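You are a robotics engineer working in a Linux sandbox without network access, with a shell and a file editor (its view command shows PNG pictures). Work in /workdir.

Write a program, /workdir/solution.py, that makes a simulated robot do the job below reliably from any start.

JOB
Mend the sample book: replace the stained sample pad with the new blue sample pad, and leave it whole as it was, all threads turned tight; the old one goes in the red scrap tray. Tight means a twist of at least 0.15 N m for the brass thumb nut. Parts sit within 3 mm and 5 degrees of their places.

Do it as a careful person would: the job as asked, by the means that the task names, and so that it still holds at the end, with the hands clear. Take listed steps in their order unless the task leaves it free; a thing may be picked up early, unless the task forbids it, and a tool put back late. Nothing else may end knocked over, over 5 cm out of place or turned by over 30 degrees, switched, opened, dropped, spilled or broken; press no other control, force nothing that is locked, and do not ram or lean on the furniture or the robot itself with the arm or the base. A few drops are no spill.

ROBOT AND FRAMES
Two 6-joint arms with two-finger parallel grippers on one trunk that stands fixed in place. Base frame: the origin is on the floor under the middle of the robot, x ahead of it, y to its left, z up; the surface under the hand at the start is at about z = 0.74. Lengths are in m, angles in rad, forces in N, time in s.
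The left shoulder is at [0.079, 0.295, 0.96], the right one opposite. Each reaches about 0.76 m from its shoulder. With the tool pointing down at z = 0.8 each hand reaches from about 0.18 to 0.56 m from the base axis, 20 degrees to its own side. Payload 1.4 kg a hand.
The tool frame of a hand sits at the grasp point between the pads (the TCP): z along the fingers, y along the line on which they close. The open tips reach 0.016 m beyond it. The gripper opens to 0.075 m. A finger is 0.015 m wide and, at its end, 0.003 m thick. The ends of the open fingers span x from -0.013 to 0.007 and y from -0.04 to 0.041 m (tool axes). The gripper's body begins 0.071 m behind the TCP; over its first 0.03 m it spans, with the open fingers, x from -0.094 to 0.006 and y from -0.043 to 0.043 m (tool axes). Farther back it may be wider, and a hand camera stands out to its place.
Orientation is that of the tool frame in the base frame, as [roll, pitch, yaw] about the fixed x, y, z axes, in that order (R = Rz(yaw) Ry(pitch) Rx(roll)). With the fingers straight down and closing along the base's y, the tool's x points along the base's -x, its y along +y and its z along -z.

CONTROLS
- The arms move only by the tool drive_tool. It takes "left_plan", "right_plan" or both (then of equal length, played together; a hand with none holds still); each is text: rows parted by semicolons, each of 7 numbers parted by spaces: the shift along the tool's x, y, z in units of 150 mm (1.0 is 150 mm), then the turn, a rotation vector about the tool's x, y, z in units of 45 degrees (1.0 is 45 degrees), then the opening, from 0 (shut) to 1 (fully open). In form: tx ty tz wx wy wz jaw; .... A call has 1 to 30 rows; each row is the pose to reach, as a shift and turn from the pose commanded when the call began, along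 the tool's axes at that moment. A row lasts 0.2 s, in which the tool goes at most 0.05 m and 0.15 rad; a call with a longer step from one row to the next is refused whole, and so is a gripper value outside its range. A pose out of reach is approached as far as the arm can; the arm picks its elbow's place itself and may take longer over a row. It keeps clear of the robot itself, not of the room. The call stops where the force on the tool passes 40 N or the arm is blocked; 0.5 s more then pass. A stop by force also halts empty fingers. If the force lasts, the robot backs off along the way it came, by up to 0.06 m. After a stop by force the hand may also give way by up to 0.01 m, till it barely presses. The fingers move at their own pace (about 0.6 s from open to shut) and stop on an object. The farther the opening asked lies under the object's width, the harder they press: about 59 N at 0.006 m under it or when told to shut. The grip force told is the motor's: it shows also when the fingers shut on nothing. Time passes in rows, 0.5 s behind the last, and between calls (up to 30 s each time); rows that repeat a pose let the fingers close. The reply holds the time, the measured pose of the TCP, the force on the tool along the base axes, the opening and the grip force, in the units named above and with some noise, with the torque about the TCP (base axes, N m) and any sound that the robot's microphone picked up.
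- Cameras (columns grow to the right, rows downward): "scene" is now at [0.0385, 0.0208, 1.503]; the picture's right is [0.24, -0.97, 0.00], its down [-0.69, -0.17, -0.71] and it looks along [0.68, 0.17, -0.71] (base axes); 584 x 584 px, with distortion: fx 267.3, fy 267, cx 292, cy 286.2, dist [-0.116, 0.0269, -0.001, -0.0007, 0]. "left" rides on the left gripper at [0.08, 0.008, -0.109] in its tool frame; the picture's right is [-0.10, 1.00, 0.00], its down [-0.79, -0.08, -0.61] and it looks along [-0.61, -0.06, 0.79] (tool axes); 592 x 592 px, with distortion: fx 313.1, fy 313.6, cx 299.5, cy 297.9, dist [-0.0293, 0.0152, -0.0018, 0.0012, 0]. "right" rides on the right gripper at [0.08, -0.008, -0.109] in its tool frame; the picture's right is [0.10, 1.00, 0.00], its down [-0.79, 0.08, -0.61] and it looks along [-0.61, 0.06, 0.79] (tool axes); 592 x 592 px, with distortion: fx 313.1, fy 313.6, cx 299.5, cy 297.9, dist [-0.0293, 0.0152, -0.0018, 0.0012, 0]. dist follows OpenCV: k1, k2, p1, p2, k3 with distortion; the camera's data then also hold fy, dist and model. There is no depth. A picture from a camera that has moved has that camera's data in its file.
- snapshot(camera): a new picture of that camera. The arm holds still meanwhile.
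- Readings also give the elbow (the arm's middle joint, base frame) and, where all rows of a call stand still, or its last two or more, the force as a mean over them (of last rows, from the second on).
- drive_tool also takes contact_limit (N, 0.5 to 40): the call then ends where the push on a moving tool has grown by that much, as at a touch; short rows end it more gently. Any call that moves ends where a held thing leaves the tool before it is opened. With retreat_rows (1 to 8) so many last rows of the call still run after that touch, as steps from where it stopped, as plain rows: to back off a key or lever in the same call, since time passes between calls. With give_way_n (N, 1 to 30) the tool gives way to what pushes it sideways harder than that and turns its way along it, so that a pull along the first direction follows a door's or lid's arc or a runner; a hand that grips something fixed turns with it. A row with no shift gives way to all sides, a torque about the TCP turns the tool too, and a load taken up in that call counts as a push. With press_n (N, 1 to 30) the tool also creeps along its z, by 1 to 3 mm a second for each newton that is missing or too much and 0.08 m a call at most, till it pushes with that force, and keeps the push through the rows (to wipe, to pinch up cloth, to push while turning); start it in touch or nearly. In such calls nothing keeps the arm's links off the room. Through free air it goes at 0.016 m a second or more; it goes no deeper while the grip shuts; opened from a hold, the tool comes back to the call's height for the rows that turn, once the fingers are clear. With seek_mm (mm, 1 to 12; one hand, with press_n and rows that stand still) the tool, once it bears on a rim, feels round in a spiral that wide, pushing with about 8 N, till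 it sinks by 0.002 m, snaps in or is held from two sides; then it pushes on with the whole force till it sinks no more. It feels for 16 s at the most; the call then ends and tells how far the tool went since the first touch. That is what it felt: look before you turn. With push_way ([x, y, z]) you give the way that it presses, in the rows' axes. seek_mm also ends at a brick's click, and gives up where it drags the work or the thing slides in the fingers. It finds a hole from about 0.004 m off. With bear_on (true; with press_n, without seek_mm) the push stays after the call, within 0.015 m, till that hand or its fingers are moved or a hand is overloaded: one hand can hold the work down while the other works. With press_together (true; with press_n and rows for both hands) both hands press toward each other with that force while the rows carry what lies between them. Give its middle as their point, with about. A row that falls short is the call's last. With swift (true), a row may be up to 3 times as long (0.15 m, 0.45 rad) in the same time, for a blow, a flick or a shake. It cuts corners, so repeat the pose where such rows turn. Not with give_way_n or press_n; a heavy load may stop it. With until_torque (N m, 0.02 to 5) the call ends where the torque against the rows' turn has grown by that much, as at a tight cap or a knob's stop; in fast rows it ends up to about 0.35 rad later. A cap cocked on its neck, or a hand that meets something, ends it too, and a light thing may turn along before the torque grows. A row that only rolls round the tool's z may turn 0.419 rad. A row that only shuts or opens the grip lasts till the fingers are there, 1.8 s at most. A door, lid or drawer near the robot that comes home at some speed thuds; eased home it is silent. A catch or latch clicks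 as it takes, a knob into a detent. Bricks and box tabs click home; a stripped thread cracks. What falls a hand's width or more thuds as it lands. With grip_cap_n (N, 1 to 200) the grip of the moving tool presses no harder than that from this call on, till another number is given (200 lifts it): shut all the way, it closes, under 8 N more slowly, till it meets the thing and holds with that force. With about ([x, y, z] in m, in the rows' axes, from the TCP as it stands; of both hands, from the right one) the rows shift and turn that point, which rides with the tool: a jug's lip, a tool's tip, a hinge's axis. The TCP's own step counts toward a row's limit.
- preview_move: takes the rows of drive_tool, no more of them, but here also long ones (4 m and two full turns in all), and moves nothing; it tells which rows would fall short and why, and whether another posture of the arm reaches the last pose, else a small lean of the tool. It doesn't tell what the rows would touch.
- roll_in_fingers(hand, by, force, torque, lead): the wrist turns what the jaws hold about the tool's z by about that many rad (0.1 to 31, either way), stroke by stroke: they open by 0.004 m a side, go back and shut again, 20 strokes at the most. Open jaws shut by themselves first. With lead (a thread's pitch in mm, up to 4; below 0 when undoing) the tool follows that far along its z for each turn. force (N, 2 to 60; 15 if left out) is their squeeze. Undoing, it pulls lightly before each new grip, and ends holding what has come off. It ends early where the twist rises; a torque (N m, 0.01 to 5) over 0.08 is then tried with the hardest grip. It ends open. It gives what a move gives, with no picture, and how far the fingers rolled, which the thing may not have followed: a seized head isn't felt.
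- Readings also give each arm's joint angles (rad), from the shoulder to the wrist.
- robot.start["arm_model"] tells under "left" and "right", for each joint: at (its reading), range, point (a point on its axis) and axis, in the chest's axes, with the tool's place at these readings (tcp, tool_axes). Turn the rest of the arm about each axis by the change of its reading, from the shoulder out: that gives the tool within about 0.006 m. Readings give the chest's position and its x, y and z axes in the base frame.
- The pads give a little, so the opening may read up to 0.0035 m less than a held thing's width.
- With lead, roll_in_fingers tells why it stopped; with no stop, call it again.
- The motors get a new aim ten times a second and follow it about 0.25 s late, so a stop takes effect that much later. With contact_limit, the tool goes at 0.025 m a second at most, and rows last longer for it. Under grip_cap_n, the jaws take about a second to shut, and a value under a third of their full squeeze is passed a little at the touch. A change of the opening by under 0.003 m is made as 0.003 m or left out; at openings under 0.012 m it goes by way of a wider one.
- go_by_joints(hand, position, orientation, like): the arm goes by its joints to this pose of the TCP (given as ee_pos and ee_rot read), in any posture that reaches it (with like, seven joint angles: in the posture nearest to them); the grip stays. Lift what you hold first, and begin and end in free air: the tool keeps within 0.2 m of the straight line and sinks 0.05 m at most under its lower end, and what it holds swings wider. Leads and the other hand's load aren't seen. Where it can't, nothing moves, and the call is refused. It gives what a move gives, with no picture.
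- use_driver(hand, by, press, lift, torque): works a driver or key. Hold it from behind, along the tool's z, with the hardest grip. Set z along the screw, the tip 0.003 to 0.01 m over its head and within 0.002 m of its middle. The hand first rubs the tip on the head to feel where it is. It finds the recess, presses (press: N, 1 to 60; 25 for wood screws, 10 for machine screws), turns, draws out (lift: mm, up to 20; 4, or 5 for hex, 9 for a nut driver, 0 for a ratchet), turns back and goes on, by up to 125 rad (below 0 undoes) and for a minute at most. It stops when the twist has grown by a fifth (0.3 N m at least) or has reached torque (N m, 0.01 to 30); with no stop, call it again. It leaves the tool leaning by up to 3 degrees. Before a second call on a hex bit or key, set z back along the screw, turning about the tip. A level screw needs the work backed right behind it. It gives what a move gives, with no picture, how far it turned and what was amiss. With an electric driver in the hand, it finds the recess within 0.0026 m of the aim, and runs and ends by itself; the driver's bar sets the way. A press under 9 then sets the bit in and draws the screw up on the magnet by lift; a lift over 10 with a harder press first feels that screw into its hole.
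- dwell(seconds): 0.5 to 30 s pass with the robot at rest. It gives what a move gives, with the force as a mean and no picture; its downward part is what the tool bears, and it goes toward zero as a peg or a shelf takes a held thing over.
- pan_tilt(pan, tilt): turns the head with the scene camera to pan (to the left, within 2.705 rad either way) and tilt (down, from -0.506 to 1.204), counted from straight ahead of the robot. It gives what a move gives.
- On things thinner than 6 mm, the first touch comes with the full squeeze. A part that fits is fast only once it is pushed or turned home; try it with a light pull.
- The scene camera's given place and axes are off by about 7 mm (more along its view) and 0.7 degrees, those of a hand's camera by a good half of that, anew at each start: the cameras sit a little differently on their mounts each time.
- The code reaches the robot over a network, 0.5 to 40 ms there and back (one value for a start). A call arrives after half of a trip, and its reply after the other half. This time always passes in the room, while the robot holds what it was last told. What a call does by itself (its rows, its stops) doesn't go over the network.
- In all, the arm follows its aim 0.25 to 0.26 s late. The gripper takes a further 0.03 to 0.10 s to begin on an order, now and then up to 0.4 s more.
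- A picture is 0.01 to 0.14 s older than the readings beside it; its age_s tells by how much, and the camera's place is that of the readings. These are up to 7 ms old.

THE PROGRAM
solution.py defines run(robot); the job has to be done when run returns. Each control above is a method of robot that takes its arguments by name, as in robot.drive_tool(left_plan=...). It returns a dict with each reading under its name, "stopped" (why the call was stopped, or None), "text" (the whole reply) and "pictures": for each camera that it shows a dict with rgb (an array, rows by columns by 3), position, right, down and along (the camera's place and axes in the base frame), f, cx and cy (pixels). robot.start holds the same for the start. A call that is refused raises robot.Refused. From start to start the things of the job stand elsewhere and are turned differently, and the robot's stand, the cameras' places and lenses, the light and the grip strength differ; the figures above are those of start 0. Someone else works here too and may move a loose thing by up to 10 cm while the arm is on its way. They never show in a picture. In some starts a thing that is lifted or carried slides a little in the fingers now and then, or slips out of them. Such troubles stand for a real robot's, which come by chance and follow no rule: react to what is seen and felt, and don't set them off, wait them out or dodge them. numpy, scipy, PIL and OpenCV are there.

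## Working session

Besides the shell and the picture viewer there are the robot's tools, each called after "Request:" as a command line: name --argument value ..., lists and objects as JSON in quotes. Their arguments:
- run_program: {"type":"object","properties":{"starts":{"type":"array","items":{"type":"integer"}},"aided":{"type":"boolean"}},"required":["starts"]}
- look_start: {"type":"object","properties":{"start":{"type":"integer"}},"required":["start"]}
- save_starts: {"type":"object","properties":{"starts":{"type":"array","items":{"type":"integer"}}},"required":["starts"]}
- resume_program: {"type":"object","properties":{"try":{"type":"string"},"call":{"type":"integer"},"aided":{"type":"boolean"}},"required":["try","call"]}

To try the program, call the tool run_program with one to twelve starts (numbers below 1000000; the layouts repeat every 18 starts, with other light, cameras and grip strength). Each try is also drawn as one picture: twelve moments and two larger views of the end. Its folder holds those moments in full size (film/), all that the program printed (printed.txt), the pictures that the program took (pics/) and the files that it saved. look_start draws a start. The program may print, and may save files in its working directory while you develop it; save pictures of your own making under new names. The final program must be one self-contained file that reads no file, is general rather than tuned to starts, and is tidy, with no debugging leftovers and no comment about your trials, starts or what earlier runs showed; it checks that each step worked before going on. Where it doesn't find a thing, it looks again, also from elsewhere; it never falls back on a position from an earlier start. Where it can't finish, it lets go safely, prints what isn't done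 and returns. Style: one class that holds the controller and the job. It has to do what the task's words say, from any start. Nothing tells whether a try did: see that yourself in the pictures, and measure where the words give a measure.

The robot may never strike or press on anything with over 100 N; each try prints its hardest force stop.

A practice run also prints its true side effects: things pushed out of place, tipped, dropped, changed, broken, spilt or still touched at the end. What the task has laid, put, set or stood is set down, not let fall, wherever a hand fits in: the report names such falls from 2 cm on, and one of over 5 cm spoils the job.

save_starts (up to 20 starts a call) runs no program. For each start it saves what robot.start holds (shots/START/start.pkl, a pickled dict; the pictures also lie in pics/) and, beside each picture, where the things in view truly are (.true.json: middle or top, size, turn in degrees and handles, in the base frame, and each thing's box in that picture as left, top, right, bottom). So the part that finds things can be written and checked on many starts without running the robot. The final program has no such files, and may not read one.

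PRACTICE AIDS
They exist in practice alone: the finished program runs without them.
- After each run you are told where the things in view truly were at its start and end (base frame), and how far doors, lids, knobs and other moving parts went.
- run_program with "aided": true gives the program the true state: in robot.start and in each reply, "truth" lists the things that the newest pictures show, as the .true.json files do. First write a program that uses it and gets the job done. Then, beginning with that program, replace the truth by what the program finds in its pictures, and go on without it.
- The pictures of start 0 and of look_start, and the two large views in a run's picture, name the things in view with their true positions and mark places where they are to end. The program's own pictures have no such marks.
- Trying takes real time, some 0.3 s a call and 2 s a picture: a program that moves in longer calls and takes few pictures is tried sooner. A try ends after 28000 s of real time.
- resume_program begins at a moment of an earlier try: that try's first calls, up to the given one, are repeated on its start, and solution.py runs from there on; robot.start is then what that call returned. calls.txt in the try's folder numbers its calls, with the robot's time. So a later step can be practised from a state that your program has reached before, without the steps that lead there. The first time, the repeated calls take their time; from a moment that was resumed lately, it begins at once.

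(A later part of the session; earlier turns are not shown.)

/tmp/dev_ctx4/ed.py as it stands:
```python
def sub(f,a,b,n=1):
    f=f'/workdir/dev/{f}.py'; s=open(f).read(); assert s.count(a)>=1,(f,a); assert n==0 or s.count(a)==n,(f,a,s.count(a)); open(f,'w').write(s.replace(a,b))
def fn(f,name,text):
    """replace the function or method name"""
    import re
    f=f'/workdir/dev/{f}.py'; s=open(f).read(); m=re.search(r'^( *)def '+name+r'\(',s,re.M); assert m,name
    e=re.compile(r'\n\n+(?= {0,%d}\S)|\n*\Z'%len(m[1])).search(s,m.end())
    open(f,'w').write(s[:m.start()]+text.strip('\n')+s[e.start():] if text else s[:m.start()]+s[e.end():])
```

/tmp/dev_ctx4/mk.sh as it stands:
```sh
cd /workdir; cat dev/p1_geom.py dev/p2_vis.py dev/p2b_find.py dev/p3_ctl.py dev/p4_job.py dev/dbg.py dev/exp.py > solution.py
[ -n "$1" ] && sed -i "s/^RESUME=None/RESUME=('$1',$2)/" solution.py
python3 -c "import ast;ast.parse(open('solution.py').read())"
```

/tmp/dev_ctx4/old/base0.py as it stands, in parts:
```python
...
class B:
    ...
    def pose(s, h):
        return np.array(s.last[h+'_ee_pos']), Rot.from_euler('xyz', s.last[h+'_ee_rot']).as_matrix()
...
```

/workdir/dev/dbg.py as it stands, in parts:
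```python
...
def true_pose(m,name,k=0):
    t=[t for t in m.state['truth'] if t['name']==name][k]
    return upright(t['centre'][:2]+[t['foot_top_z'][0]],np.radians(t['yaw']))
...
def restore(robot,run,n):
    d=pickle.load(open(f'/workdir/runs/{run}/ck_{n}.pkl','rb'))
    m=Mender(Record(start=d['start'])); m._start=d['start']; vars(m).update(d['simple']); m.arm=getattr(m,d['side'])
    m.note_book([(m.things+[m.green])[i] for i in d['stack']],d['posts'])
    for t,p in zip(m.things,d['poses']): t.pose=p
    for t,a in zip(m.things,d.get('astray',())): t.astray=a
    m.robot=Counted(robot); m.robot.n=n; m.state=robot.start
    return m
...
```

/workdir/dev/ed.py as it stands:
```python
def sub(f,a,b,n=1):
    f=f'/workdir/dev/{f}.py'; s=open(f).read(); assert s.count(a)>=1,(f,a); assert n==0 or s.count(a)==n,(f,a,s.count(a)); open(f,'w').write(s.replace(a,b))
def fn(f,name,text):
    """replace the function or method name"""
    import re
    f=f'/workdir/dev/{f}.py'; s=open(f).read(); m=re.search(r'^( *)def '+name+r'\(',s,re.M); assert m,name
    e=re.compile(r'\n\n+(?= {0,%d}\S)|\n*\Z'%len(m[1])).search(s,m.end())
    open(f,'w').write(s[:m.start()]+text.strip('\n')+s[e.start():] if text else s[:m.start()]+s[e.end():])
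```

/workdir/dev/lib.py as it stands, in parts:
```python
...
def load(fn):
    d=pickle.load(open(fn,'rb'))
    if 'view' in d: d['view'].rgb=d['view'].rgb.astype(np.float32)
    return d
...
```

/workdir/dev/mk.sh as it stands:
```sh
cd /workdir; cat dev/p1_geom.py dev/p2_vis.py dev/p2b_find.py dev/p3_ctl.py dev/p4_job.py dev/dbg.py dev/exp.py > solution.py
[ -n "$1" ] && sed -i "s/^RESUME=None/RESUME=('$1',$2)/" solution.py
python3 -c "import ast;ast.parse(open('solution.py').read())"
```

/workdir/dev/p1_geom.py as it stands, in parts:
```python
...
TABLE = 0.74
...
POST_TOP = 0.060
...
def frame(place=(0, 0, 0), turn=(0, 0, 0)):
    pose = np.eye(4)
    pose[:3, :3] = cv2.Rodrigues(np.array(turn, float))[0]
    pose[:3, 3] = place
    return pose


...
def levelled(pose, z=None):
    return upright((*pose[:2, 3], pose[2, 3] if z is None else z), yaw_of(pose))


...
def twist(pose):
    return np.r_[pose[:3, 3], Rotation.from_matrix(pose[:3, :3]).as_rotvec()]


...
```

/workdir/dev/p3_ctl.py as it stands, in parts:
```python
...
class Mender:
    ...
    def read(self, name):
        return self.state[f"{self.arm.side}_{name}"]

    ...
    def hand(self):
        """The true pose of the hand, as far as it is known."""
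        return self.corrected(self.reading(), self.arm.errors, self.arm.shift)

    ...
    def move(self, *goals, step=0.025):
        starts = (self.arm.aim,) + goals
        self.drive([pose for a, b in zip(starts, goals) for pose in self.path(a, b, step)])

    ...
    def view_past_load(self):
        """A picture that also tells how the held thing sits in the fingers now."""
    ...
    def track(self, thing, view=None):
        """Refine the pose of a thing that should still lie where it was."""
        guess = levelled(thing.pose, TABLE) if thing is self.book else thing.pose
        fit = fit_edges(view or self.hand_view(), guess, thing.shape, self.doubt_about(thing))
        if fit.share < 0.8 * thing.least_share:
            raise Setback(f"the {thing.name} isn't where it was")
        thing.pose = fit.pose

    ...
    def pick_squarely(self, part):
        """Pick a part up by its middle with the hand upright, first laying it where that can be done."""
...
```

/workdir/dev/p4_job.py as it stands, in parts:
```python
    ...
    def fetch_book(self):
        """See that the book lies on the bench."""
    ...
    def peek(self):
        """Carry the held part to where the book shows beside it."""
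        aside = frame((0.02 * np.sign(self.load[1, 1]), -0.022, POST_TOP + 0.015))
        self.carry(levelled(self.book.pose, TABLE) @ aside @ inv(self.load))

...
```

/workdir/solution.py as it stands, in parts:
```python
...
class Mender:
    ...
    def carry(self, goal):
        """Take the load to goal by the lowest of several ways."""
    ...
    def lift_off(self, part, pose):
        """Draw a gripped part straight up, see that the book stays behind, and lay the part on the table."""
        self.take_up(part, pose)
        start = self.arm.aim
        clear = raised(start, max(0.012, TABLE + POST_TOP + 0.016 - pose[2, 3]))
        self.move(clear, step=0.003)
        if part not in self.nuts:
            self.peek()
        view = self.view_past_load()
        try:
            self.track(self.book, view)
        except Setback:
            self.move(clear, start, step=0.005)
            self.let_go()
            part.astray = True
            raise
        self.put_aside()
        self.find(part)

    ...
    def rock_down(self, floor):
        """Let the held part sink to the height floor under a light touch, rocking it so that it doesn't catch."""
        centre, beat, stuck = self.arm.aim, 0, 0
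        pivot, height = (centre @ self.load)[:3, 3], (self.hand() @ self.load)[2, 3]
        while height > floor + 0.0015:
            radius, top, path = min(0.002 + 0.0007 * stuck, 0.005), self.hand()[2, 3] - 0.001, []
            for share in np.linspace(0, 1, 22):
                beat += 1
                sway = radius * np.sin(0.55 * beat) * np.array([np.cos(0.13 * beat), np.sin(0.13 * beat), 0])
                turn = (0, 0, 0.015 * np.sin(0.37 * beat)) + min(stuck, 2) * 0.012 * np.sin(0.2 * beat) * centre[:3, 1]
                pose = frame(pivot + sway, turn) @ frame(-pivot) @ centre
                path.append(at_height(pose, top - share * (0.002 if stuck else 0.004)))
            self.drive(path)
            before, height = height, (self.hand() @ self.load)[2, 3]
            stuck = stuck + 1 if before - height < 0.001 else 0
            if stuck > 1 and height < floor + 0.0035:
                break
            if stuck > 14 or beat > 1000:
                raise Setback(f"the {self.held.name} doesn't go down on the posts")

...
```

Request:
run_program --starts '[200,201,202,203,204,205,206,207,208,209,210,211]'

```text
start 200: the program ran to its end; ended at 1639 s after 1170 calls; force stops 0; side effects: none; picture: runs/033_start200/film.png
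truly, at the start (base frame, m): sample book middle [0.514, 0.093, 0.77], turned -127.0 degrees; red sample pad middle [0.514, 0.093, 0.754], turned -127.0 degrees; green sample pad middle [0.514, 0.093, 0.766], turned -127.0 degrees; blue sample pad middle [0.592, 0.324, 0.758], turned -169.0 degrees; front cover middle [0.514, 0.093, 0.788], turned -127.0 degrees; brass thumb nut middle [0.557, 0.123, 0.799], turned -127.0 degrees; brass thumb nut middle [0.497, 0.044, 0.799], turned -127.0 degrees; stained sample pad middle [0.514, 0.093, 0.778], turned -127.0 degrees; scrap tray top [0.534, -0.152, 0.744], turned -77.0 degrees; red scrap tray middle [0.534, -0.152, 0.755], turned -77.0 degrees
truly, at the end (base frame, m): sample book middle [0.514, 0.093, 0.77], turned -127.0 degrees; red sample pad middle [0.514, 0.094, 0.754], turned -127.0 degrees; green sample pad middle [0.514, 0.094, 0.766], turned -127.0 degrees; blue sample pad middle [0.514, 0.094, 0.778], turned -127.0 degrees; front cover middle [0.514, 0.094, 0.788], turned -127.0 degrees; brass thumb nut middle [0.557, 0.124, 0.799], turned 1.0 degrees; brass thumb nut middle [0.497, 0.044, 0.799], turned -22.0 degrees; stained sample pad middle [0.536, -0.15, 0.75], turned 104.0 degrees; scrap tray top [0.534, -0.152, 0.744], turned -77.0 degrees; red scrap tray middle [0.534, -0.152, 0.755], turned -77.0 degrees; spare pad board middle [0.616, 0.388, 0.746], turned -82.0 degrees
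The sample book is mended.

start 201: the program ran to its end; ended at 1590 s after 1118 calls; force stops 0; side effects: none; picture: runs/033_start201/film.png
truly, at the start (base frame, m): sample book middle [0.516, 0.134, 0.77], turned -104.0 degrees; red sample pad middle [0.516, 0.134, 0.754], turned -104.0 degrees; green sample pad middle [0.516, 0.134, 0.766], turned -104.0 degrees; blue sample pad middle [0.638, 0.456, 0.758], turned 1.0 degrees; front cover middle [0.516, 0.134, 0.788], turned -104.0 degrees; brass thumb nut middle [0.544, 0.178, 0.799], turned -104.0 degrees; brass thumb nut middle [0.519, 0.081, 0.799], turned -104.0 degrees; stained sample pad middle [0.516, 0.134, 0.778], turned -104.0 degrees; scrap tray top [0.583, -0.134, 0.744], turned -115.0 degrees; red scrap tray middle [0.583, -0.134, 0.755], turned -115.0 degrees; spare pad board middle [0.639, 0.371, 0.746], turned -80.0 degrees
truly, at the end (base frame, m): sample book middle [0.513, 0.132, 0.77], turned -105.0 degrees; red sample pad middle [0.512, 0.132, 0.754], turned -105.0 degrees; green sample pad middle [0.513, 0.132, 0.766], turned -105.0 degrees; blue sample pad middle [0.513, 0.132, 0.778], turned -104.0 degrees; front cover middle [0.513, 0.132, 0.788], turned -105.0 degrees; brass thumb nut middle [0.541, 0.177, 0.799], turned 1.0 degrees; brass thumb nut middle [0.516, 0.08, 0.799], turned -3.0 degrees; stained sample pad middle [0.569, -0.141, 0.75], turned -115.0 degrees; scrap tray top [0.583, -0.134, 0.744], turned -115.0 degrees; spare pad board middle [0.639, 0.371, 0.746], turned -80.0 degrees; red scrap tray middle [0.583, -0.134, 0.755], turned -115.0 degrees
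The sample book is mended.

start 202: the program ran to its end; ended at 1672 s after 1194 calls; force stops 0; side effects: none; picture: runs/033_start202/film.png
truly, at the start (base frame, m): sample book middle [0.552, 0.236, 0.77], turned -146.0 degrees; red sample pad middle [0.552, 0.236, 0.754], turned -146.0 degrees; green sample pad middle [0.552, 0.236, 0.766], turned -146.0 degrees; blue sample pad middle [0.672, 0.597, 0.758], turned 151.0 degrees; front cover middle [0.552, 0.236, 0.788], turned -146.0 degrees; brass thumb nut middle [0.602, 0.251, 0.799], turned -146.0 degrees; brass thumb nut middle [0.52, 0.195, 0.799], turned -146.0 degrees; stained sample pad middle [0.552, 0.236, 0.778], turned -146.0 degrees; scrap tray top [0.631, 0.004, 0.744], turned -81.0 degrees; red scrap tray middle [0.631, 0.004, 0.755], turned -81.0 degrees; spare pad board middle [0.634, 0.51, 0.746], turned -92.0 degrees
truly, at the end (base frame, m): sample book middle [0.551, 0.234, 0.77], turned -146.0 degrees; red sample pad middle [0.551, 0.233, 0.754], turned -146.0 degrees; green sample pad middle [0.551, 0.233, 0.766], turned -146.0 degrees; blue sample pad middle [0.551, 0.233, 0.778], turned -146.0 degrees; front cover middle [0.551, 0.233, 0.788], turned -146.0 degrees; brass thumb nut middle [0.602, 0.248, 0.799], turned -32.0 degrees; brass thumb nut middle [0.519, 0.193, 0.799], turned -85.0 degrees; stained sample pad middle [0.636, -0.028, 0.75], turned -126.0 degrees; scrap tray top [0.631, 0.004, 0.744], turned -81.0 degrees; spare pad board middle [0.634, 0.51, 0.746], turned -92.0 degrees
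The sample book is mended.

start 203: the program ran to its end; ended at 1600 s after 1098 calls; force stops 0; side effects: none; picture: runs/033_start203/film.png
truly, at the start (base frame, m): sample book middle [0.467, 0.199, 0.77], turned -52.0 degrees; red sample pad middle [0.467, 0.199, 0.754], turned -52.0 degrees; green sample pad middle [0.467, 0.199, 0.766], turned -52.0 degrees; blue sample pad middle [0.554, 0.514, 0.758], turned -130.0 degrees; front cover middle [0.467, 0.199, 0.788], turned -52.0 degrees; brass thumb nut middle [0.449, 0.248, 0.799], turned -52.0 degrees; brass thumb nut middle [0.511, 0.17, 0.799], turned -52.0 degrees; stained sample pad middle [0.467, 0.199, 0.778], turned -52.0 degrees; scrap tray top [0.485, -0.065, 0.744], turned -105.0 degrees; red scrap tray middle [0.485, -0.065, 0.755], turned -105.0 degrees; spare pad board middle [0.534, 0.45, 0.746], turned -82.0 degrees
truly, at the end (base frame, m): sample book middle [0.465, 0.198, 0.77], turned -53.0 degrees; red sample pad middle [0.465, 0.198, 0.754], turned -53.0 degrees; green sample pad middle [0.466, 0.198, 0.766], turned -53.0 degrees; blue sample pad middle [0.465, 0.198, 0.778], turned -53.0 degrees; front cover middle [0.465, 0.198, 0.788], turned -52.0 degrees; brass thumb nut middle [0.447, 0.248, 0.799], turned 53.0 degrees; brass thumb nut middle [0.508, 0.168, 0.799], turned 44.0 degrees; stained sample pad middle [0.468, -0.074, 0.75], turned -105.0 degrees; scrap tray top [0.485, -0.065, 0.744], turned -105.0 degrees; spare pad board middle [0.533, 0.45, 0.746], turned -82.0 degrees; red scrap tray middle [0.485, -0.065, 0.755], turned -105.0 degrees
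Setback: the cover isn't where it was.
The sample book is mended.

start 204: the program ran to its end; ended at 1657 s after 1170 calls; force stops 0; side effects: none; picture: runs/033_start204/film.png
truly, at the start (base frame, m): sample book middle [0.528, 0.142, 0.77], turned -105.0 degrees; red sample pad middle [0.528, 0.142, 0.754], turned -105.0 degrees; green sample pad middle [0.528, 0.142, 0.766], turned -105.0 degrees; blue sample pad middle [0.645, 0.435, 0.758], turned -6.0 degrees; front cover middle [0.528, 0.142, 0.788], turned -105.0 degrees; brass thumb nut middle [0.557, 0.185, 0.799], turned -105.0 degrees; brass thumb nut middle [0.53, 0.089, 0.799], turned -105.0 degrees; stained sample pad middle [0.528, 0.142, 0.778], turned -105.0 degrees; scrap tray top [0.638, -0.092, 0.744], turned -93.0 degrees; spare pad board middle [0.597, 0.353, 0.746], turned -105.0 degrees; red scrap tray middle [0.638, -0.092, 0.755], turned -93.0 degrees
truly, at the end (base frame, m): sample book middle [0.524, 0.141, 0.77], turned -106.0 degrees; red sample pad middle [0.523, 0.141, 0.754], turned -106.0 degrees; green sample pad middle [0.523, 0.141, 0.766], turned -106.0 degrees; blue sample pad middle [0.524, 0.141, 0.778], turned -106.0 degrees; front cover middle [0.523, 0.141, 0.788], turned -106.0 degrees; brass thumb nut middle [0.552, 0.185, 0.799], turned 52.0 degrees; brass thumb nut middle [0.526, 0.088, 0.799], turned -2.0 degrees; stained sample pad middle [0.641, -0.107, 0.75], turned -138.0 degrees; scrap tray top [0.638, -0.092, 0.744], turned -93.0 degrees; spare pad board middle [0.597, 0.354, 0.746], turned -105.0 degrees
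The sample book is mended.

start 205: the program ran to its end; ended at 1683 s after 1609 calls; force stops 0; side effects: none; picture: runs/033_start205/film.png
truly, at the start (base frame, m): sample book middle [0.495, 0.141, 0.77], turned -82.0 degrees; red sample pad middle [0.495, 0.141, 0.754], turned -82.0 degrees; green sample pad middle [0.495, 0.141, 0.766], turned -82.0 degrees; blue sample pad middle [0.545, 0.324, 0.758], turned 98.0 degrees; front cover middle [0.495, 0.141, 0.788], turned -82.0 degrees; brass thumb nut middle [0.504, 0.193, 0.799], turned -82.0 degrees; brass thumb nut middle [0.518, 0.094, 0.799], turned -82.0 degrees; stained sample pad middle [0.495, 0.141, 0.778], turned -82.0 degrees; scrap tray top [0.534, -0.18, 0.744], turned -115.0 degrees; spare pad board middle [0.53, 0.372, 0.746], turned -76.0 degrees; red scrap tray middle [0.534, -0.18, 0.755], turned -115.0 degrees
truly, at the end (base frame, m): sample book middle [0.494, 0.14, 0.77], turned -83.0 degrees; red sample pad middle [0.494, 0.14, 0.754], turned -83.0 degrees; green sample pad middle [0.494, 0.14, 0.766], turned -83.0 degrees; blue sample pad middle [0.494, 0.139, 0.778], turned -82.0 degrees; front cover middle [0.494, 0.14, 0.788], turned -83.0 degrees; brass thumb nut middle [0.504, 0.191, 0.799], turned 68.0 degrees; brass thumb nut middle [0.516, 0.092, 0.799], turned -121.0 degrees; stained sample pad middle [0.535, -0.179, 0.75], turned 65.0 degrees; scrap tray top [0.534, -0.18, 0.744], turned -115.0 degrees; spare pad board middle [0.53, 0.372, 0.746], turned -76.0 degrees; red scrap tray middle [0.534, -0.18, 0.755], turned -115.0 degrees
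Setback: the second nut slipped out of the fingers.
The sample book is mended.

start 206: the program ran to its end; ended at 1639 s after 1128 calls; force stops 0; side effects: none; picture: runs/033_start206/film.png
truly, at the start (base frame, m): sample book middle [0.512, 0.101, 0.77], turned -96.0 degrees; red sample pad middle [0.512, 0.101, 0.754], turned -96.0 degrees; green sample pad middle [0.512, 0.101, 0.766], turned -96.0 degrees; blue sample pad middle [0.657, 0.252, 0.758], turned -91.0 degrees; front cover middle [0.512, 0.101, 0.788], turned -96.0 degrees; brass thumb nut middle [0.533, 0.149, 0.799], turned -96.0 degrees; brass thumb nut middle [0.522, 0.05, 0.799], turned -96.0 degrees; stained sample pad middle [0.512, 0.101, 0.778], turned -96.0 degrees; scrap tray top [0.591, -0.194, 0.744], turned -62.0 degrees; spare pad board middle [0.642, 0.236, 0.746], turned -90.0 degrees; red scrap tray middle [0.591, -0.194, 0.755], turned -62.0 degrees
truly, at the end (base frame, m): sample book middle [0.509, 0.1, 0.77], turned -96.0 degrees; red sample pad middle [0.509, 0.1, 0.754], turned -96.0 degrees; green sample pad middle [0.509, 0.1, 0.766], turned -96.0 degrees; blue sample pad middle [0.51, 0.101, 0.778], turned -97.0 degrees; front cover middle [0.51, 0.1, 0.788], turned -97.0 degrees; brass thumb nut middle [0.531, 0.148, 0.799], turned 60.0 degrees; brass thumb nut middle [0.52, 0.049, 0.799], turned 6.0 degrees; stained sample pad middle [0.568, -0.208, 0.75], turned -62.0 degrees; scrap tray top [0.591, -0.194, 0.744], turned -62.0 degrees; red scrap tray middle [0.591, -0.194, 0.755], turned -62.0 degrees; spare pad board middle [0.642, 0.236, 0.746], turned -90.0 degrees
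The sample book is mended.

start 207: the program ran to its end; ended at 1715 s after 1184 calls; force stops 0; side effects: none; picture: runs/033_start207/film.png
truly, at the start (base frame, m): sample book middle [0.557, 0.114, 0.77], turned -125.0 degrees; red sample pad middle [0.557, 0.114, 0.754], turned -125.0 degrees; green sample pad middle [0.557, 0.114, 0.766], turned -125.0 degrees; blue sample pad middle [0.494, 0.287, 0.758], turned -83.0 degrees; front cover middle [0.557, 0.114, 0.788], turned -125.0 degrees; brass thumb nut middle [0.599, 0.146, 0.799], turned -125.0 degrees; brass thumb nut middle [0.542, 0.064, 0.799], turned -125.0 degrees; stained sample pad middle [0.557, 0.114, 0.778], turned -125.0 degrees; scrap tray top [0.499, -0.152, 0.744], turned -117.0 degrees; red scrap tray middle [0.499, -0.152, 0.755], turned -117.0 degrees; spare pad board middle [0.484, 0.386, 0.746], turned -90.0 degrees
truly, at the end (base frame, m): sample book middle [0.554, 0.113, 0.77], turned -125.0 degrees; red sample pad middle [0.554, 0.112, 0.754], turned -125.0 degrees; green sample pad middle [0.553, 0.113, 0.766], turned -125.0 degrees; blue sample pad middle [0.554, 0.112, 0.778], turned -125.0 degrees; front cover middle [0.554, 0.112, 0.788], turned -125.0 degrees; brass thumb nut middle [0.596, 0.144, 0.799], turned 43.0 degrees; brass thumb nut middle [0.538, 0.063, 0.799], turned -69.0 degrees; stained sample pad middle [0.499, -0.153, 0.75], turned 62.0 degrees; scrap tray top [0.499, -0.152, 0.744], turned -117.0 degrees; spare pad board middle [0.484, 0.386, 0.746], turned -90.0 degrees; red scrap tray middle [0.499, -0.152, 0.755], turned -117.0 degrees
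Setback: the first nut slipped out of the fingers.
Setback: the second nut has shifted in the fingers.
The sample book is mended.

start 208: the program ran to its end; ended at 1619 s after 1142 calls; force stops 0; side effects: none; picture: runs/033_start208/film.png
truly, at the start (base frame, m): sample book middle [0.421, 0.186, 0.77], turned -100.0 degrees; red sample pad middle [0.421, 0.186, 0.754], turned -100.0 degrees; green sample pad middle [0.421, 0.186, 0.766], turned -100.0 degrees; blue sample pad middle [0.588, 0.508, 0.758], turned -109.0 degrees; front cover middle [0.421, 0.186, 0.788], turned -100.0 degrees; brass thumb nut middle [0.446, 0.232, 0.799], turned -100.0 degrees; brass thumb nut middle [0.428, 0.134, 0.799], turned -100.0 degrees; stained sample pad middle [0.421, 0.186, 0.778], turned -100.0 degrees; scrap tray top [0.481, -0.068, 0.744], turned -100.0 degrees; red scrap tray middle [0.481, -0.068, 0.755], turned -100.0 degrees
truly, at the end (base frame, m): sample book middle [0.42, 0.187, 0.77], turned -100.0 degrees; red sample pad middle [0.42, 0.187, 0.754], turned -100.0 degrees; green sample pad middle [0.42, 0.187, 0.766], turned -100.0 degrees; blue sample pad middle [0.421, 0.187, 0.778], turned -100.0 degrees; front cover middle [0.42, 0.187, 0.788], turned -100.0 degrees; brass thumb nut middle [0.445, 0.233, 0.799], turned 45.0 degrees; brass thumb nut middle [0.428, 0.135, 0.799], turned 11.0 degrees; stained sample pad middle [0.484, -0.068, 0.75], turned -100.0 degrees; scrap tray top [0.481, -0.068, 0.744], turned -100.0 degrees; spare pad board middle [0.565, 0.51, 0.746], turned -92.0 degrees; red scrap tray middle [0.481, -0.068, 0.755], turned -100.0 degrees
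The sample book is mended.

start 209: the program ran to its end; ended at 1606 s after 1120 calls; force stops 0; side effects: none; picture: runs/033_start209/film.png
truly, at the start (base frame, m): sample book middle [0.524, 0.238, 0.77], turned -43.0 degrees; red sample pad middle [0.524, 0.238, 0.754], turned -43.0 degrees; green sample pad middle [0.524, 0.238, 0.766], turned -43.0 degrees; blue sample pad middle [0.523, 0.393, 0.758], turned -29.0 degrees; front cover middle [0.524, 0.238, 0.788], turned -43.0 degrees; brass thumb nut middle [0.498, 0.284, 0.799], turned -43.0 degrees; brass thumb nut middle [0.571, 0.216, 0.799], turned -43.0 degrees; stained sample pad middle [0.524, 0.238, 0.778], turned -43.0 degrees; scrap tray top [0.484, -0.058, 0.744], turned -84.0 degrees; spare pad board middle [0.512, 0.429, 0.746], turned -89.0 degrees; red scrap tray middle [0.484, -0.058, 0.755], turned -84.0 degrees
truly, at the end (base frame, m): sample book middle [0.521, 0.234, 0.77], turned -43.0 degrees; red sample pad middle [0.521, 0.234, 0.754], turned -43.0 degrees; green sample pad middle [0.521, 0.234, 0.766], turned -43.0 degrees; blue sample pad middle [0.521, 0.234, 0.778], turned -43.0 degrees; front cover middle [0.521, 0.234, 0.788], turned -43.0 degrees; brass thumb nut middle [0.495, 0.28, 0.799], turned 63.0 degrees; brass thumb nut middle [0.568, 0.212, 0.799], turned 46.0 degrees; stained sample pad middle [0.485, -0.059, 0.75], turned -84.0 degrees; scrap tray top [0.484, -0.058, 0.744], turned -84.0 degrees; spare pad board middle [0.512, 0.429, 0.746], turned -89.0 degrees; red scrap tray middle [0.484, -0.058, 0.755], turned -84.0 degrees
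The sample book is mended.

start 210: the program ran to its end; ended at 1880 s after 1206 calls; force stops 0; side effects: none; picture: runs/033_start210/film.png
truly, at the start (base frame, m): sample book middle [0.505, 0.163, 0.77], turned -74.0 degrees; red sample pad middle [0.505, 0.163, 0.754], turned -74.0 degrees; green sample pad middle [0.505, 0.163, 0.766], turned -74.0 degrees; blue sample pad middle [0.599, 0.358, 0.758], turned -93.0 degrees; front cover middle [0.505, 0.163, 0.788], turned -74.0 degrees; brass thumb nut middle [0.506, 0.216, 0.799], turned -74.0 degrees; brass thumb nut middle [0.535, 0.12, 0.799], turned -74.0 degrees; stained sample pad middle [0.505, 0.163, 0.778], turned -74.0 degrees; scrap tray top [0.556, -0.128, 0.744], turned -93.0 degrees; spare pad board middle [0.547, 0.38, 0.746], turned -82.0 degrees; red scrap tray middle [0.556, -0.128, 0.755], turned -93.0 degrees
truly, at the end (base frame, m): sample book middle [0.504, 0.161, 0.77], turned -74.0 degrees; red sample pad middle [0.504, 0.161, 0.754], turned -73.0 degrees; green sample pad middle [0.504, 0.16, 0.766], turned -73.0 degrees; blue sample pad middle [0.504, 0.161, 0.778], turned -74.0 degrees; front cover middle [0.504, 0.161, 0.788], turned -74.0 degrees; brass thumb nut middle [0.505, 0.214, 0.799], turned 76.0 degrees; brass thumb nut middle [0.533, 0.118, 0.799], turned 20.0 degrees; stained sample pad middle [0.556, -0.132, 0.75], turned -93.0 degrees; scrap tray top [0.556, -0.128, 0.744], turned -93.0 degrees; spare pad board middle [0.547, 0.38, 0.746], turned -82.0 degrees; red scrap tray middle [0.556, -0.128, 0.755], turned -93.0 degrees
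Setback: the blue pad doesn't go down on the posts.
Setback: the blue pad isn't where it was.
The sample book is mended.

start 211: the program ran to its end; ended at 1610 s after 1126 calls; force stops 0; side effects: none; picture: runs/033_start211/film.png
truly, at the start (base frame, m): sample book middle [0.522, 0.099, 0.77], turned -124.0 degrees; red sample pad middle [0.522, 0.099, 0.754], turned -124.0 degrees; green sample pad middle [0.522, 0.099, 0.766], turned -124.0 degrees; blue sample pad middle [0.645, 0.417, 0.758], turned -173.0 degrees; front cover middle [0.522, 0.099, 0.788], turned -124.0 degrees; brass thumb nut middle [0.563, 0.132, 0.799], turned -124.0 degrees; brass thumb nut middle [0.507, 0.049, 0.799], turned -124.0 degrees; stained sample pad middle [0.522, 0.099, 0.778], turned -124.0 degrees; scrap tray top [0.609, -0.151, 0.744], turned -65.0 degrees; red scrap tray middle [0.609, -0.151, 0.755], turned -65.0 degrees; spare pad board middle [0.59, 0.375, 0.746], turned -96.0 degrees
truly, at the end (base frame, m): sample book middle [0.52, 0.099, 0.77], turned -124.0 degrees; red sample pad middle [0.52, 0.1, 0.754], turned -124.0 degrees; green sample pad middle [0.52, 0.1, 0.766], turned -124.0 degrees; blue sample pad middle [0.521, 0.1, 0.778], turned -124.0 degrees; front cover middle [0.52, 0.099, 0.788], turned -124.0 degrees; brass thumb nut middle [0.561, 0.132, 0.799], turned 132.0 degrees; brass thumb nut middle [0.506, 0.049, 0.799], turned -25.0 degrees; stained sample pad middle [0.603, -0.123, 0.75], turned 160.0 degrees; scrap tray top [0.609, -0.151, 0.744], turned -65.0 degrees; spare pad board middle [0.59, 0.375, 0.746], turned -96.0 degrees; red scrap tray middle [0.609, -0.151, 0.755], turned -65.0 degrees
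The sample book is mended.
```

View /workdir/runs/033_start205/film.png

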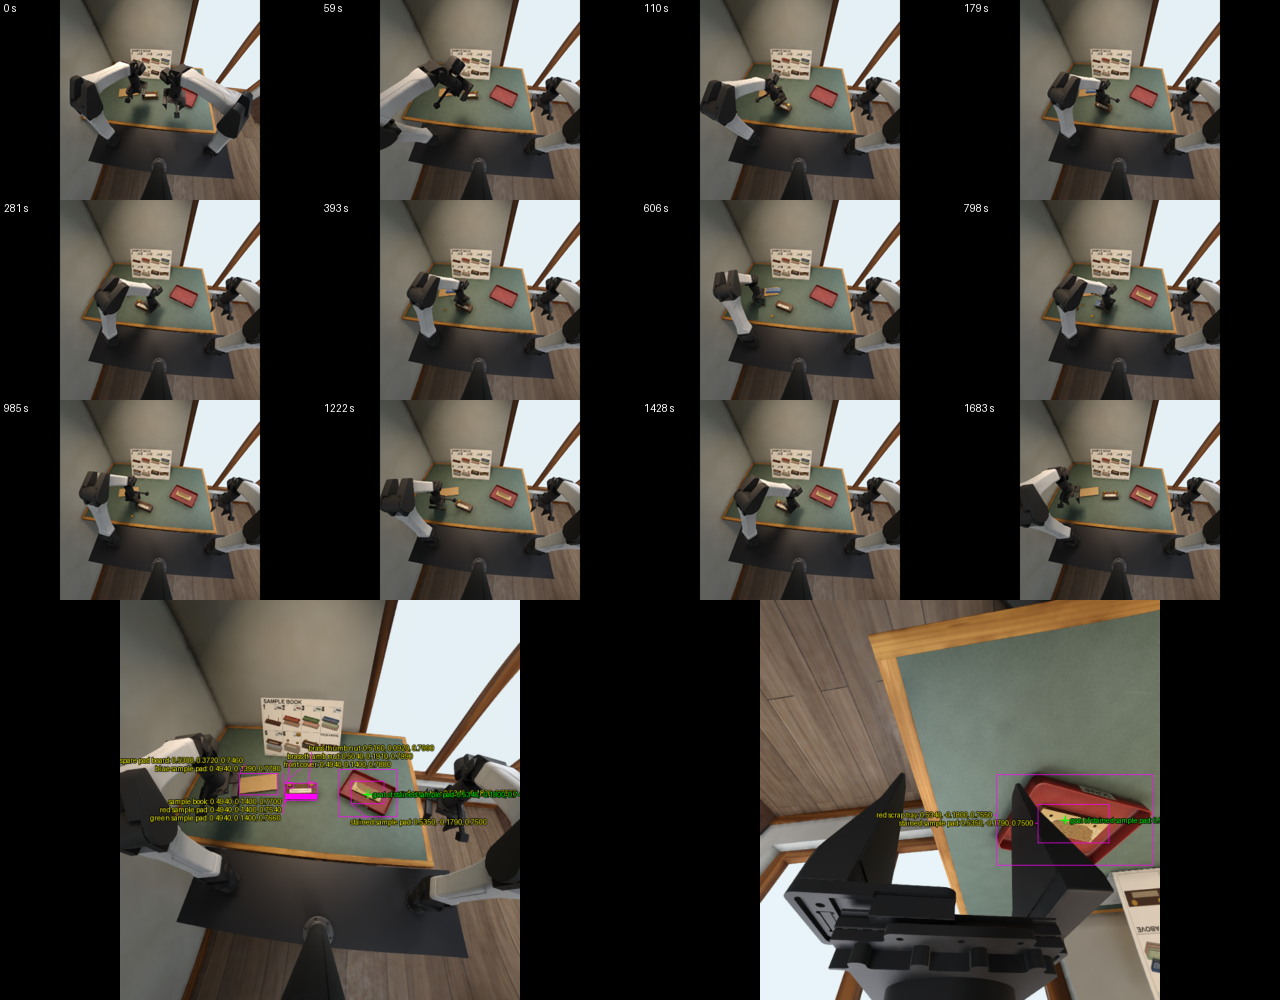

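```bash
cd /workdir; ls runs/033_start205; ls runs/033_start205/pics | wc -l; tail -5 runs/033_start205/calls.txt | cut -c1-300; cat /tmp/tw.py; cat dev/exp_torque.py | head -40; df -h /workdir | tail -1
```

```text
calls.txt
film
film.png
pics
printed.txt
solution.py
406
1605 1673.6 s drive_tool
1606 1675.3 s drive_tool
1607 1678.6 s drive_tool
1608 1678.6 s snapshot
1609 1683.4 s drive_tool
import re,glob,sys
for r in sorted(glob.glob(f'/workdir/runs/{sys.argv[1]}_*')):
    L=open(r+'/log.txt').read(); out=[]
    for seg in L.split('CHECKPOINT ')[1:]:
        if seg.startswith('tighten') or seg.startswith('unscrew'):
            w=[(float(a),float(b)) for a,b in re.findall(r'wrench (\S+) (\S+) idle',seg)]
            if w: out.append(f"{seg[0]}{seg[8]}:{w[-1][0]:.1f}/{max(x[1] for x in w):.2f}/{seg.count('   shut')}")
    print(r[-3:],' '.join(out))
RESUME=None
def run(robot):
    sys.stdout=open('log.txt','w',buffering=1)
    m=restore(robot,'025_start9',760); arm=m.arm
    arm.sent,arm.aim,arm.push=m.reading(),m.hand(),0.0
    m.move(raised(arm.aim,.05)); arm.sent=m.command_for(raised(arm.aim,.01))
    m.state=m.robot.go_by_joints(hand='left',position=arm.sent[:3,3].tolist(),orientation=Rotation.from_matrix(arm.sent[:3,:3]).as_euler('xyz').tolist(),like=m.read('joint angles'))
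    m.find(m.book); m.bench=levelled(m.book.pose,TABLE); m.nuts[0].hold=.007
    def rel():
        T=m.state['truth']; b=[t for t in T if t['name']=='sample book'][0]
        n=min([t for t in T if 'nut' in t['name']],key=lambda t:norm(np.subtract(t['centre'],b['centre'])))
        return n['yaw']-b['yaw'],b['yaw'],n
    def stroke(push,sign,n):
        m.grip_nut(0,0,-sign*.5,200); m.bear_down(push); b0=rel()[1]
        for k in range(n):
            e=m.roll_nut(sign*np.pi/24); r,b,t=rel()
            print(f"T push {push} effort {e:.3f} Tz {m.read('ft_torque')[2]} Fz {m.read('contact_force')[2]} rel {(r+180)%360-180} book {b} z {m.hand()[2,3]*1e3:.1f} o {m.read('opening')} {t['foot_top_z']}")
            if abs(wrap(np.radians(b-b0)))>.1: break
        print(m.state['text'][-150:].replace('\n',' / ')) if push==28 else 0
        m.bear_down(0); m.let_go(); m.book.pose=true_pose(m,'sample book')
        return k<n-1
    try:
        for i in range(4):
            if stroke(12,-1,8): break
        stroke(18,1,8); stroke(18,1,8)
        for i in range(4):
            if stroke(18,-1,8): break
        stroke(28,-1,8); stroke(28,1,8)
    except Exception:
        import traceback; traceback.print_exc(file=sys.stdout)
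/dev/vda        252G   20G   63G  24% /
```

```bash
cd /workdir; cat > dev/ends.py <<'EOF'
import glob,sys,cv2,numpy as np,re
ims=[]
for r in sorted(glob.glob(f'/workdir/runs/{sys.argv[1]}_*')):
    p=sorted(glob.glob(r+'/pics/*left*.png')+glob.glob(r+'/pics/*left*.jpg'),key=lambda s:int(re.findall(r'(\d+)_left',s)[-1]))[-1]
    im=cv2.imread(p)[30:400,110:480].copy(); cv2.putText(im,r.split('start')[-1],(5,25),0,.8,(0,255,255),2); ims.append(im)
while len(ims)%4: ims.append(0*ims[0])
cv2.imwrite('/tmp/a.png',np.vstack([np.hstack(ims[i:i+4]) for i in range(0,len(ims),4)]))
EOF
python3 dev/ends.py 033
python3 - <<'EOF'
import re,glob
for b in ('031','032'):
  for r in sorted(glob.glob(f'/workdir/runs/{b}_*')):
    L=open(r+'/log.txt').read(); out=[]
    for seg in L.split('CHECKPOINT ')[1:]:
        if seg.startswith('start_nut') and 'peck' in seg: out.append(f"n{seg[10]}:{seg.count('   peck')}")
        if seg.startswith('put_on') and 'rock' in seg: out.append(f"{seg[7:11]}:{seg.count('   rock')}")
    print(r[-3:],' '.join(out),end=' | ')
EOF
echo; cat /tmp/rk.py
```

```text
103 blue:8 cove:8 n0:1 n1:1 | 107  | t80 blue:12 cove:10 n0:1 n1:1 | t83  | t88 blue:10 cove:17 n0:1 n1:2 | t90  | t91 blue:6 cove:4 n0:1 n1:1 | t92 blue:16 blue:6 cove:4 n0:1 n1:1 | t93 blue:19 cove:4 n0:1 n1:1 | t94 blue:10 cove:4 n0:1 n1:1 | t95 blue:7 cove:4 n0:1 n1:2 | t96 blue:6 cove:3 n0:1 n1:5 | 108 blue:21 blue:6 cove:13 n0:1 n1:1 | 109 blue:16 blue:10 cove:10 n0:1 n1:10 | 112 blue:34 cove:4 n0:2 n1:1 | 114 blue:18 cove:5 n0:1 n1:3 | 115 blue:6 cove:17 n0:1 n1:1 | 116 blue:23 cove:9 n0:1 n1:2 | 118 blue:7 cove:7 n0:1 n1:2 | 120 blue:11 cove:4 n0:2 n1:1 | 122 blue:5 cove:10 n0:1 n1:1 | 123 blue:6 cove:4 n0:1 n1:1 | 124 blue:10 cove:7 n0:1 n1:1 | 126 blue:5 cove:4 n0:1 n1:1 | 
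import re,glob,sys
for b in sys.argv[1:]:
  for r in sorted(glob.glob(f'/workdir/runs/{b}_*')):
    L=open(r+'/log.txt').read(); out=[]
    for seg in L.split('CHECKPOINT ')[1:]:
        w=re.findall(r'rock (\S+)',seg)
        if w: out.append(seg[7]+':'+' '.join(str(round(float(x))) for x in w))
    print(r[-3:],' | '.join(out))
```

View /tmp/a.png

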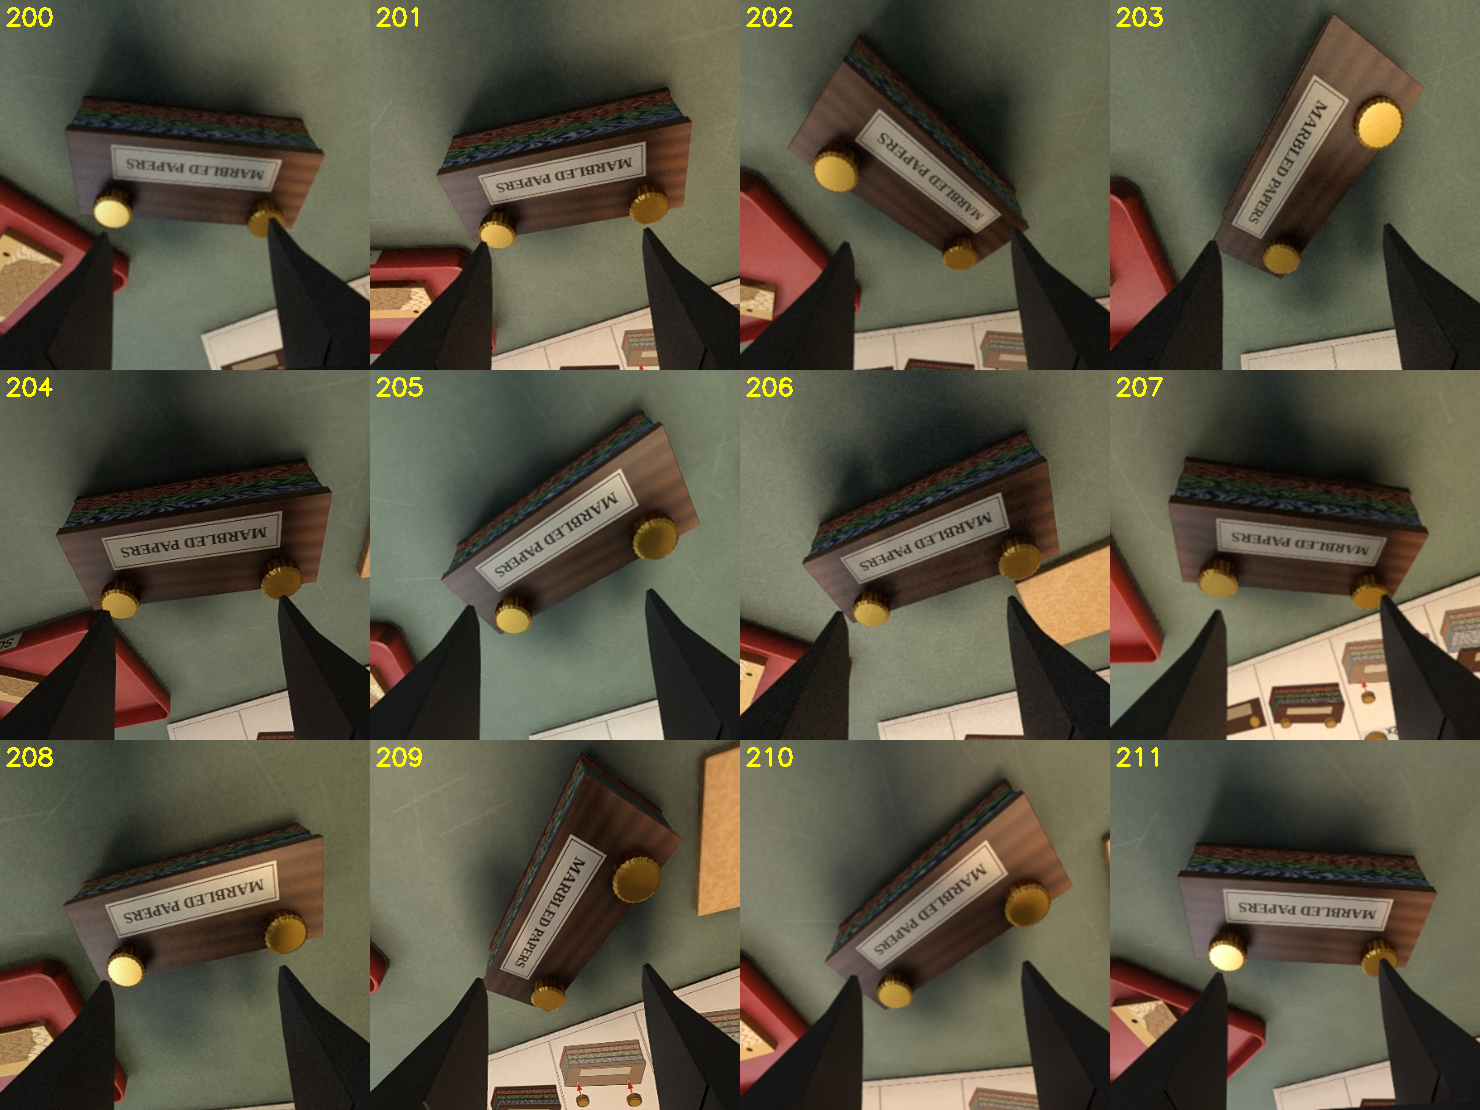

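```bash
cd /workdir; grep "CHECKPOINT put_on" runs/032_start112/log.txt runs/032_start116/log.txt runs/032_start109/log.txt runs/032_start114/log.txt runs/032_start108/log.txt runs/032_start115/log.txt; cp dev/exp.py dev/exp_std.py
cat > dev/exp.py <<'EOF'
RESUME=None
DROPS=0
def run(robot):
    sys.stdout=open('log.txt','w',buffering=1)
    m=restore(robot,*RESUME)
    try:
        part=m.new
        m.fetch_book(); print('R free view',(m.book.pose[:3,3]*1e3).round(1))
        B=levelled(m.book.pose,TABLE)
        m.pick_squarely(part); m.peek(); s=np.sign(m.load[1,1]); print('R side',s)
        def look(tag):
            m.book.pose=B
            try: m.track(m.book,m.view_past_load())
            except Setback as e: print('R',tag,e); return
            d=twist(inv(B)@m.book.pose); rel=twist(inv(levelled(m.book.pose))@m.hand()@m.load)
            m.move(m.arm.aim)
            tr=twist(inv(true_pose(m,'sample book'))@true_pose(m,'blue sample pad'))
            print('R',tag,'book',(d[:3]*1e3).round(1),np.degrees(d[3:]).round(1),'true-est',((tr-rel)[:3]*1e3).round(1),np.degrees(tr-rel)[5].round(1),'load',(m.load[:3,3]*1e3).round(1))
        look('first')
        at=lambda x,y,z=0.015: B@frame((x,y,POST_TOP+z))@inv(m.load)
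        for dx,dy in ((.02,0),(-.02,0),(0,.02),(0,-.02)):
            m.move(at(s*.02+dx,-.022+dy,.02),step=.008); m.move(at(s*.02,-.022),step=.008); look(f'from {dx} {dy}')
        for x,y in ((s*.02,.022),(s*.035,.03),(s*.035,0),(s*.05,0),(s*.035,-.035),(0,-.035),(0,0)):
            m.move(at(x,y,.02),at(x,y),step=.008); look(f'at {x} {y}')
    except Exception:
        import traceback; traceback.print_exc(file=sys.stdout)
EOF
```

```text
runs/032_start112/log.txt:CHECKPOINT put_on blue pad 541 t819
runs/032_start112/log.txt:CHECKPOINT put_on cover 642 t1098
runs/032_start116/log.txt:CHECKPOINT put_on blue pad 542 t823
runs/032_start116/log.txt:CHECKPOINT put_on cover 634 t1048
runs/032_start109/log.txt:CHECKPOINT put_on blue pad 525 t797
runs/032_start109/log.txt:CHECKPOINT put_on blue pad 616 t987
runs/032_start109/log.txt:CHECKPOINT put_on cover 655 t1072
runs/032_start114/log.txt:CHECKPOINT put_on blue pad 480 t775
runs/032_start114/log.txt:CHECKPOINT put_on cover 548 t942
runs/032_start108/log.txt:CHECKPOINT put_on blue pad 454 t748
runs/032_start108/log.txt:CHECKPOINT put_on blue pad 548 t974
runs/032_start108/log.txt:CHECKPOINT put_on cover 587 t1043
runs/032_start115/log.txt:CHECKPOINT put_on blue pad 497 t772
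runs/032_start115/log.txt:CHECKPOINT put_on cover 536 t849
```

```bash
cd /workdir; sh dev/mk.sh 032_start112 541
```

```text
(no output)
```

Request:
resume_program --try "032_start112" --call 541 --aided true

```text
start 112: the program ran to its end; ended at 954 s after 106 calls; force stops 0; side effects: sample blue is still touched; picture: runs/034_start112/film.png
truly, at the start (base frame, m): sample book middle [0.552, 0.236, 0.77], turned -146.0 degrees; red sample pad middle [0.552, 0.236, 0.754], turned -146.0 degrees; green sample pad middle [0.552, 0.236, 0.766], turned -146.0 degrees; blue sample pad middle [0.673, 0.596, 0.758], turned 151.0 degrees; front cover middle [0.552, 0.236, 0.788], turned -146.0 degrees; brass thumb nut middle [0.602, 0.251, 0.799], turned -146.0 degrees; brass thumb nut middle [0.52, 0.194, 0.799], turned -146.0 degrees; stained sample pad middle [0.552, 0.236, 0.778], turned -146.0 degrees; scrap tray top [0.631, 0.003, 0.744], turned -81.0 degrees; red scrap tray middle [0.631, 0.003, 0.755], turned -81.0 degrees
truly, at the end (base frame, m): sample book middle [0.389, 0.204, 0.77], turned -101.0 degrees; red sample pad middle [0.389, 0.204, 0.754], turned -102.0 degrees; green sample pad middle [0.389, 0.204, 0.766], turned -101.0 degrees; blue sample pad middle [0.387, 0.203, 0.819], turned -101.0 degrees; front cover middle [0.393, 0.437, 0.744], turned 0.0 degrees; brass thumb nut middle [0.391, 0.355, 0.747], turned -13.0 degrees; brass thumb nut middle [0.331, 0.367, 0.747], turned 106.0 degrees; stained sample pad middle [0.639, -0.026, 0.75], turned -126.0 degrees; scrap tray top [0.631, 0.003, 0.744], turned -81.0 degrees; red scrap tray middle [0.631, 0.003, 0.755], turned -81.0 degrees
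```

```bash
cd /workdir; r=$(ls -d runs/034*); grep "^R\|Error\|Setback" $r/log.txt; grep "fit.* book" $r/log.txt | tail -13 | cut -c1-40
```

```text
R free view [388.4 201.3 740. ]
R side -1.0
R first book [-1.6  0.4 -0.1] [-0.  -0.   0.3] true-est [ 1.3  0.1 -2. ] -0.6 load [ 0.9  0.2 17.1]
R from 0.02 0 book [-2.6  0.2 -0.1] [-0.   0.   0.2] true-est [ 0.   0.9 -1.7] -0.0 load [ 0.9  0.3 17. ]
R from -0.02 0 book [-0.8  0.4 -0.2] [-0.   0.1 -0.1] true-est [ 0.3  1.  -1.9] -0.2 load [ 0.9  0.3 17. ]
R from 0 0.02 book [-2.5  0.7 -0.1] [-0.   0.   0.2] true-est [ 0.3  1.1 -1.4] 0.0 load [ 1.   0.3 17. ]
R from 0 -0.02 book [-0.7 -0.3 -0.1] [-0.  -0.   0.1] true-est [ 1.   1.  -0.7] 0.0 load [ 0.9  0.3 17.1]
R at -0.02 0.022 book [-1.1  1.  -0.1] [-0.  0.  0.] true-est [ 0.5  0.9 -2.2] -0.0 load [ 0.8  0.2 17.2]
R at -0.035 0.03 book [0.  0.7 0.1] [-0.  -0.  -0.4] true-est [ 3.1  1.2 -2. ] -0.5 load [ 0.9  0.2 17.3]
R at -0.035 0 book [-0.   0.  -0.1] [-0.   0.   0.4] true-est [ 2.8  0.5 -2.6] 0.2 load [ 0.9  0.3 17. ]
R at -0.05 0 book [-0.   0.1 -0.1] [-0.   0.   0.3] true-est [ 2.7  0.4 -1.7] 0.2 load [ 0.9  0.3 17. ]
R at -0.035 -0.035 book [-0.   0.4 -0.4] [-0.   0.1  0.1] true-est [ 0.8  1.  -2.5] 0.1 load [ 1.   0.3 17.1]
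R at 0 -0.035 book [-0.5  0.   0. ] [0.  0.1 0.2] true-est [ 1.   0.3 -2.1] 0.0 load [ 1.   0.3 17. ]
R at 0 0 book [ 0.2 -2.3 -0.1] [-0.   0.   0.1] true-est [ 1.5 -2.  -1.4] 0.1 load [ 0.9  0.3 17. ]
    fit002 book share 0.56 n 34 at [388.
    fit056 book share 0.74 n 13 at [389.
    fit059 book share 0.80 n 14 at [389.
    fit062 book share 0.70 n 8 at [389. 
    fit065 book share 0.85 n 16 at [389.
    fit068 book share 0.75 n 14 at [388.
    fit071 book share 0.77 n 14 at [389.
    fit074 book share 0.64 n 8 at [389.2
    fit077 book share 0.91 n 4 at [388.5
    fit080 book share 0.90 n 4 at [388.5
    fit083 book share 0.71 n 11 at [388.
    fit086 book share 0.77 n 14 at [388.
    fit089 book share 0.70 n 8 at [386.1
```

```bash
cd /workdir; cp dev/exp.py dev/exp_play.py; cp dev/exp_std.py dev/exp.py; cat > /tmp/e1.py <<'EOF'
from ed import *
fn('p4_job','peek','''
    def beside_posts(self, by):
        """The hand's pose with its load over the book, and so far aside that the book shows past it."""
        aside = frame((by * np.sign(self.load[1, 1]), -1.1 * by, POST_TOP + 0.015))
        return levelled(self.book.pose, TABLE) @ aside @ inv(self.load)
''')
sub('p4_job','''        if part not in self.nuts:
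            self.peek()
''','''        if part not in self.nuts:
            self.carry(self.beside_posts(0.02))
''')
sub('p4_job','''        self.peek()
        self.track(self.book, self.view_past_load())
''','''        self.carry(self.beside_posts(0.035))        # the joints have play, so from here on they keep their direction
        self.move(self.beside_posts(0.02), step=0.008)
        self.track(self.book, self.view_past_load())
''')
sub('p4_job','if stuck > 1 and height < floor + 0.0035:','if stuck > 1 and height < floor + min(0.0025 + 0.0005 * stuck, 0.0055):')
EOF
cd dev; PYTHONPATH=. python3 /tmp/e1.py; cd ..; sh dev/mk.sh; grep -n "^DROPS\|^RESUME\|peek" solution.py
```

```text
1931:DROPS=0; _rng=np.random.default_rng(); _left={}
1951:RESUME=None
1952:DROPS=0
```

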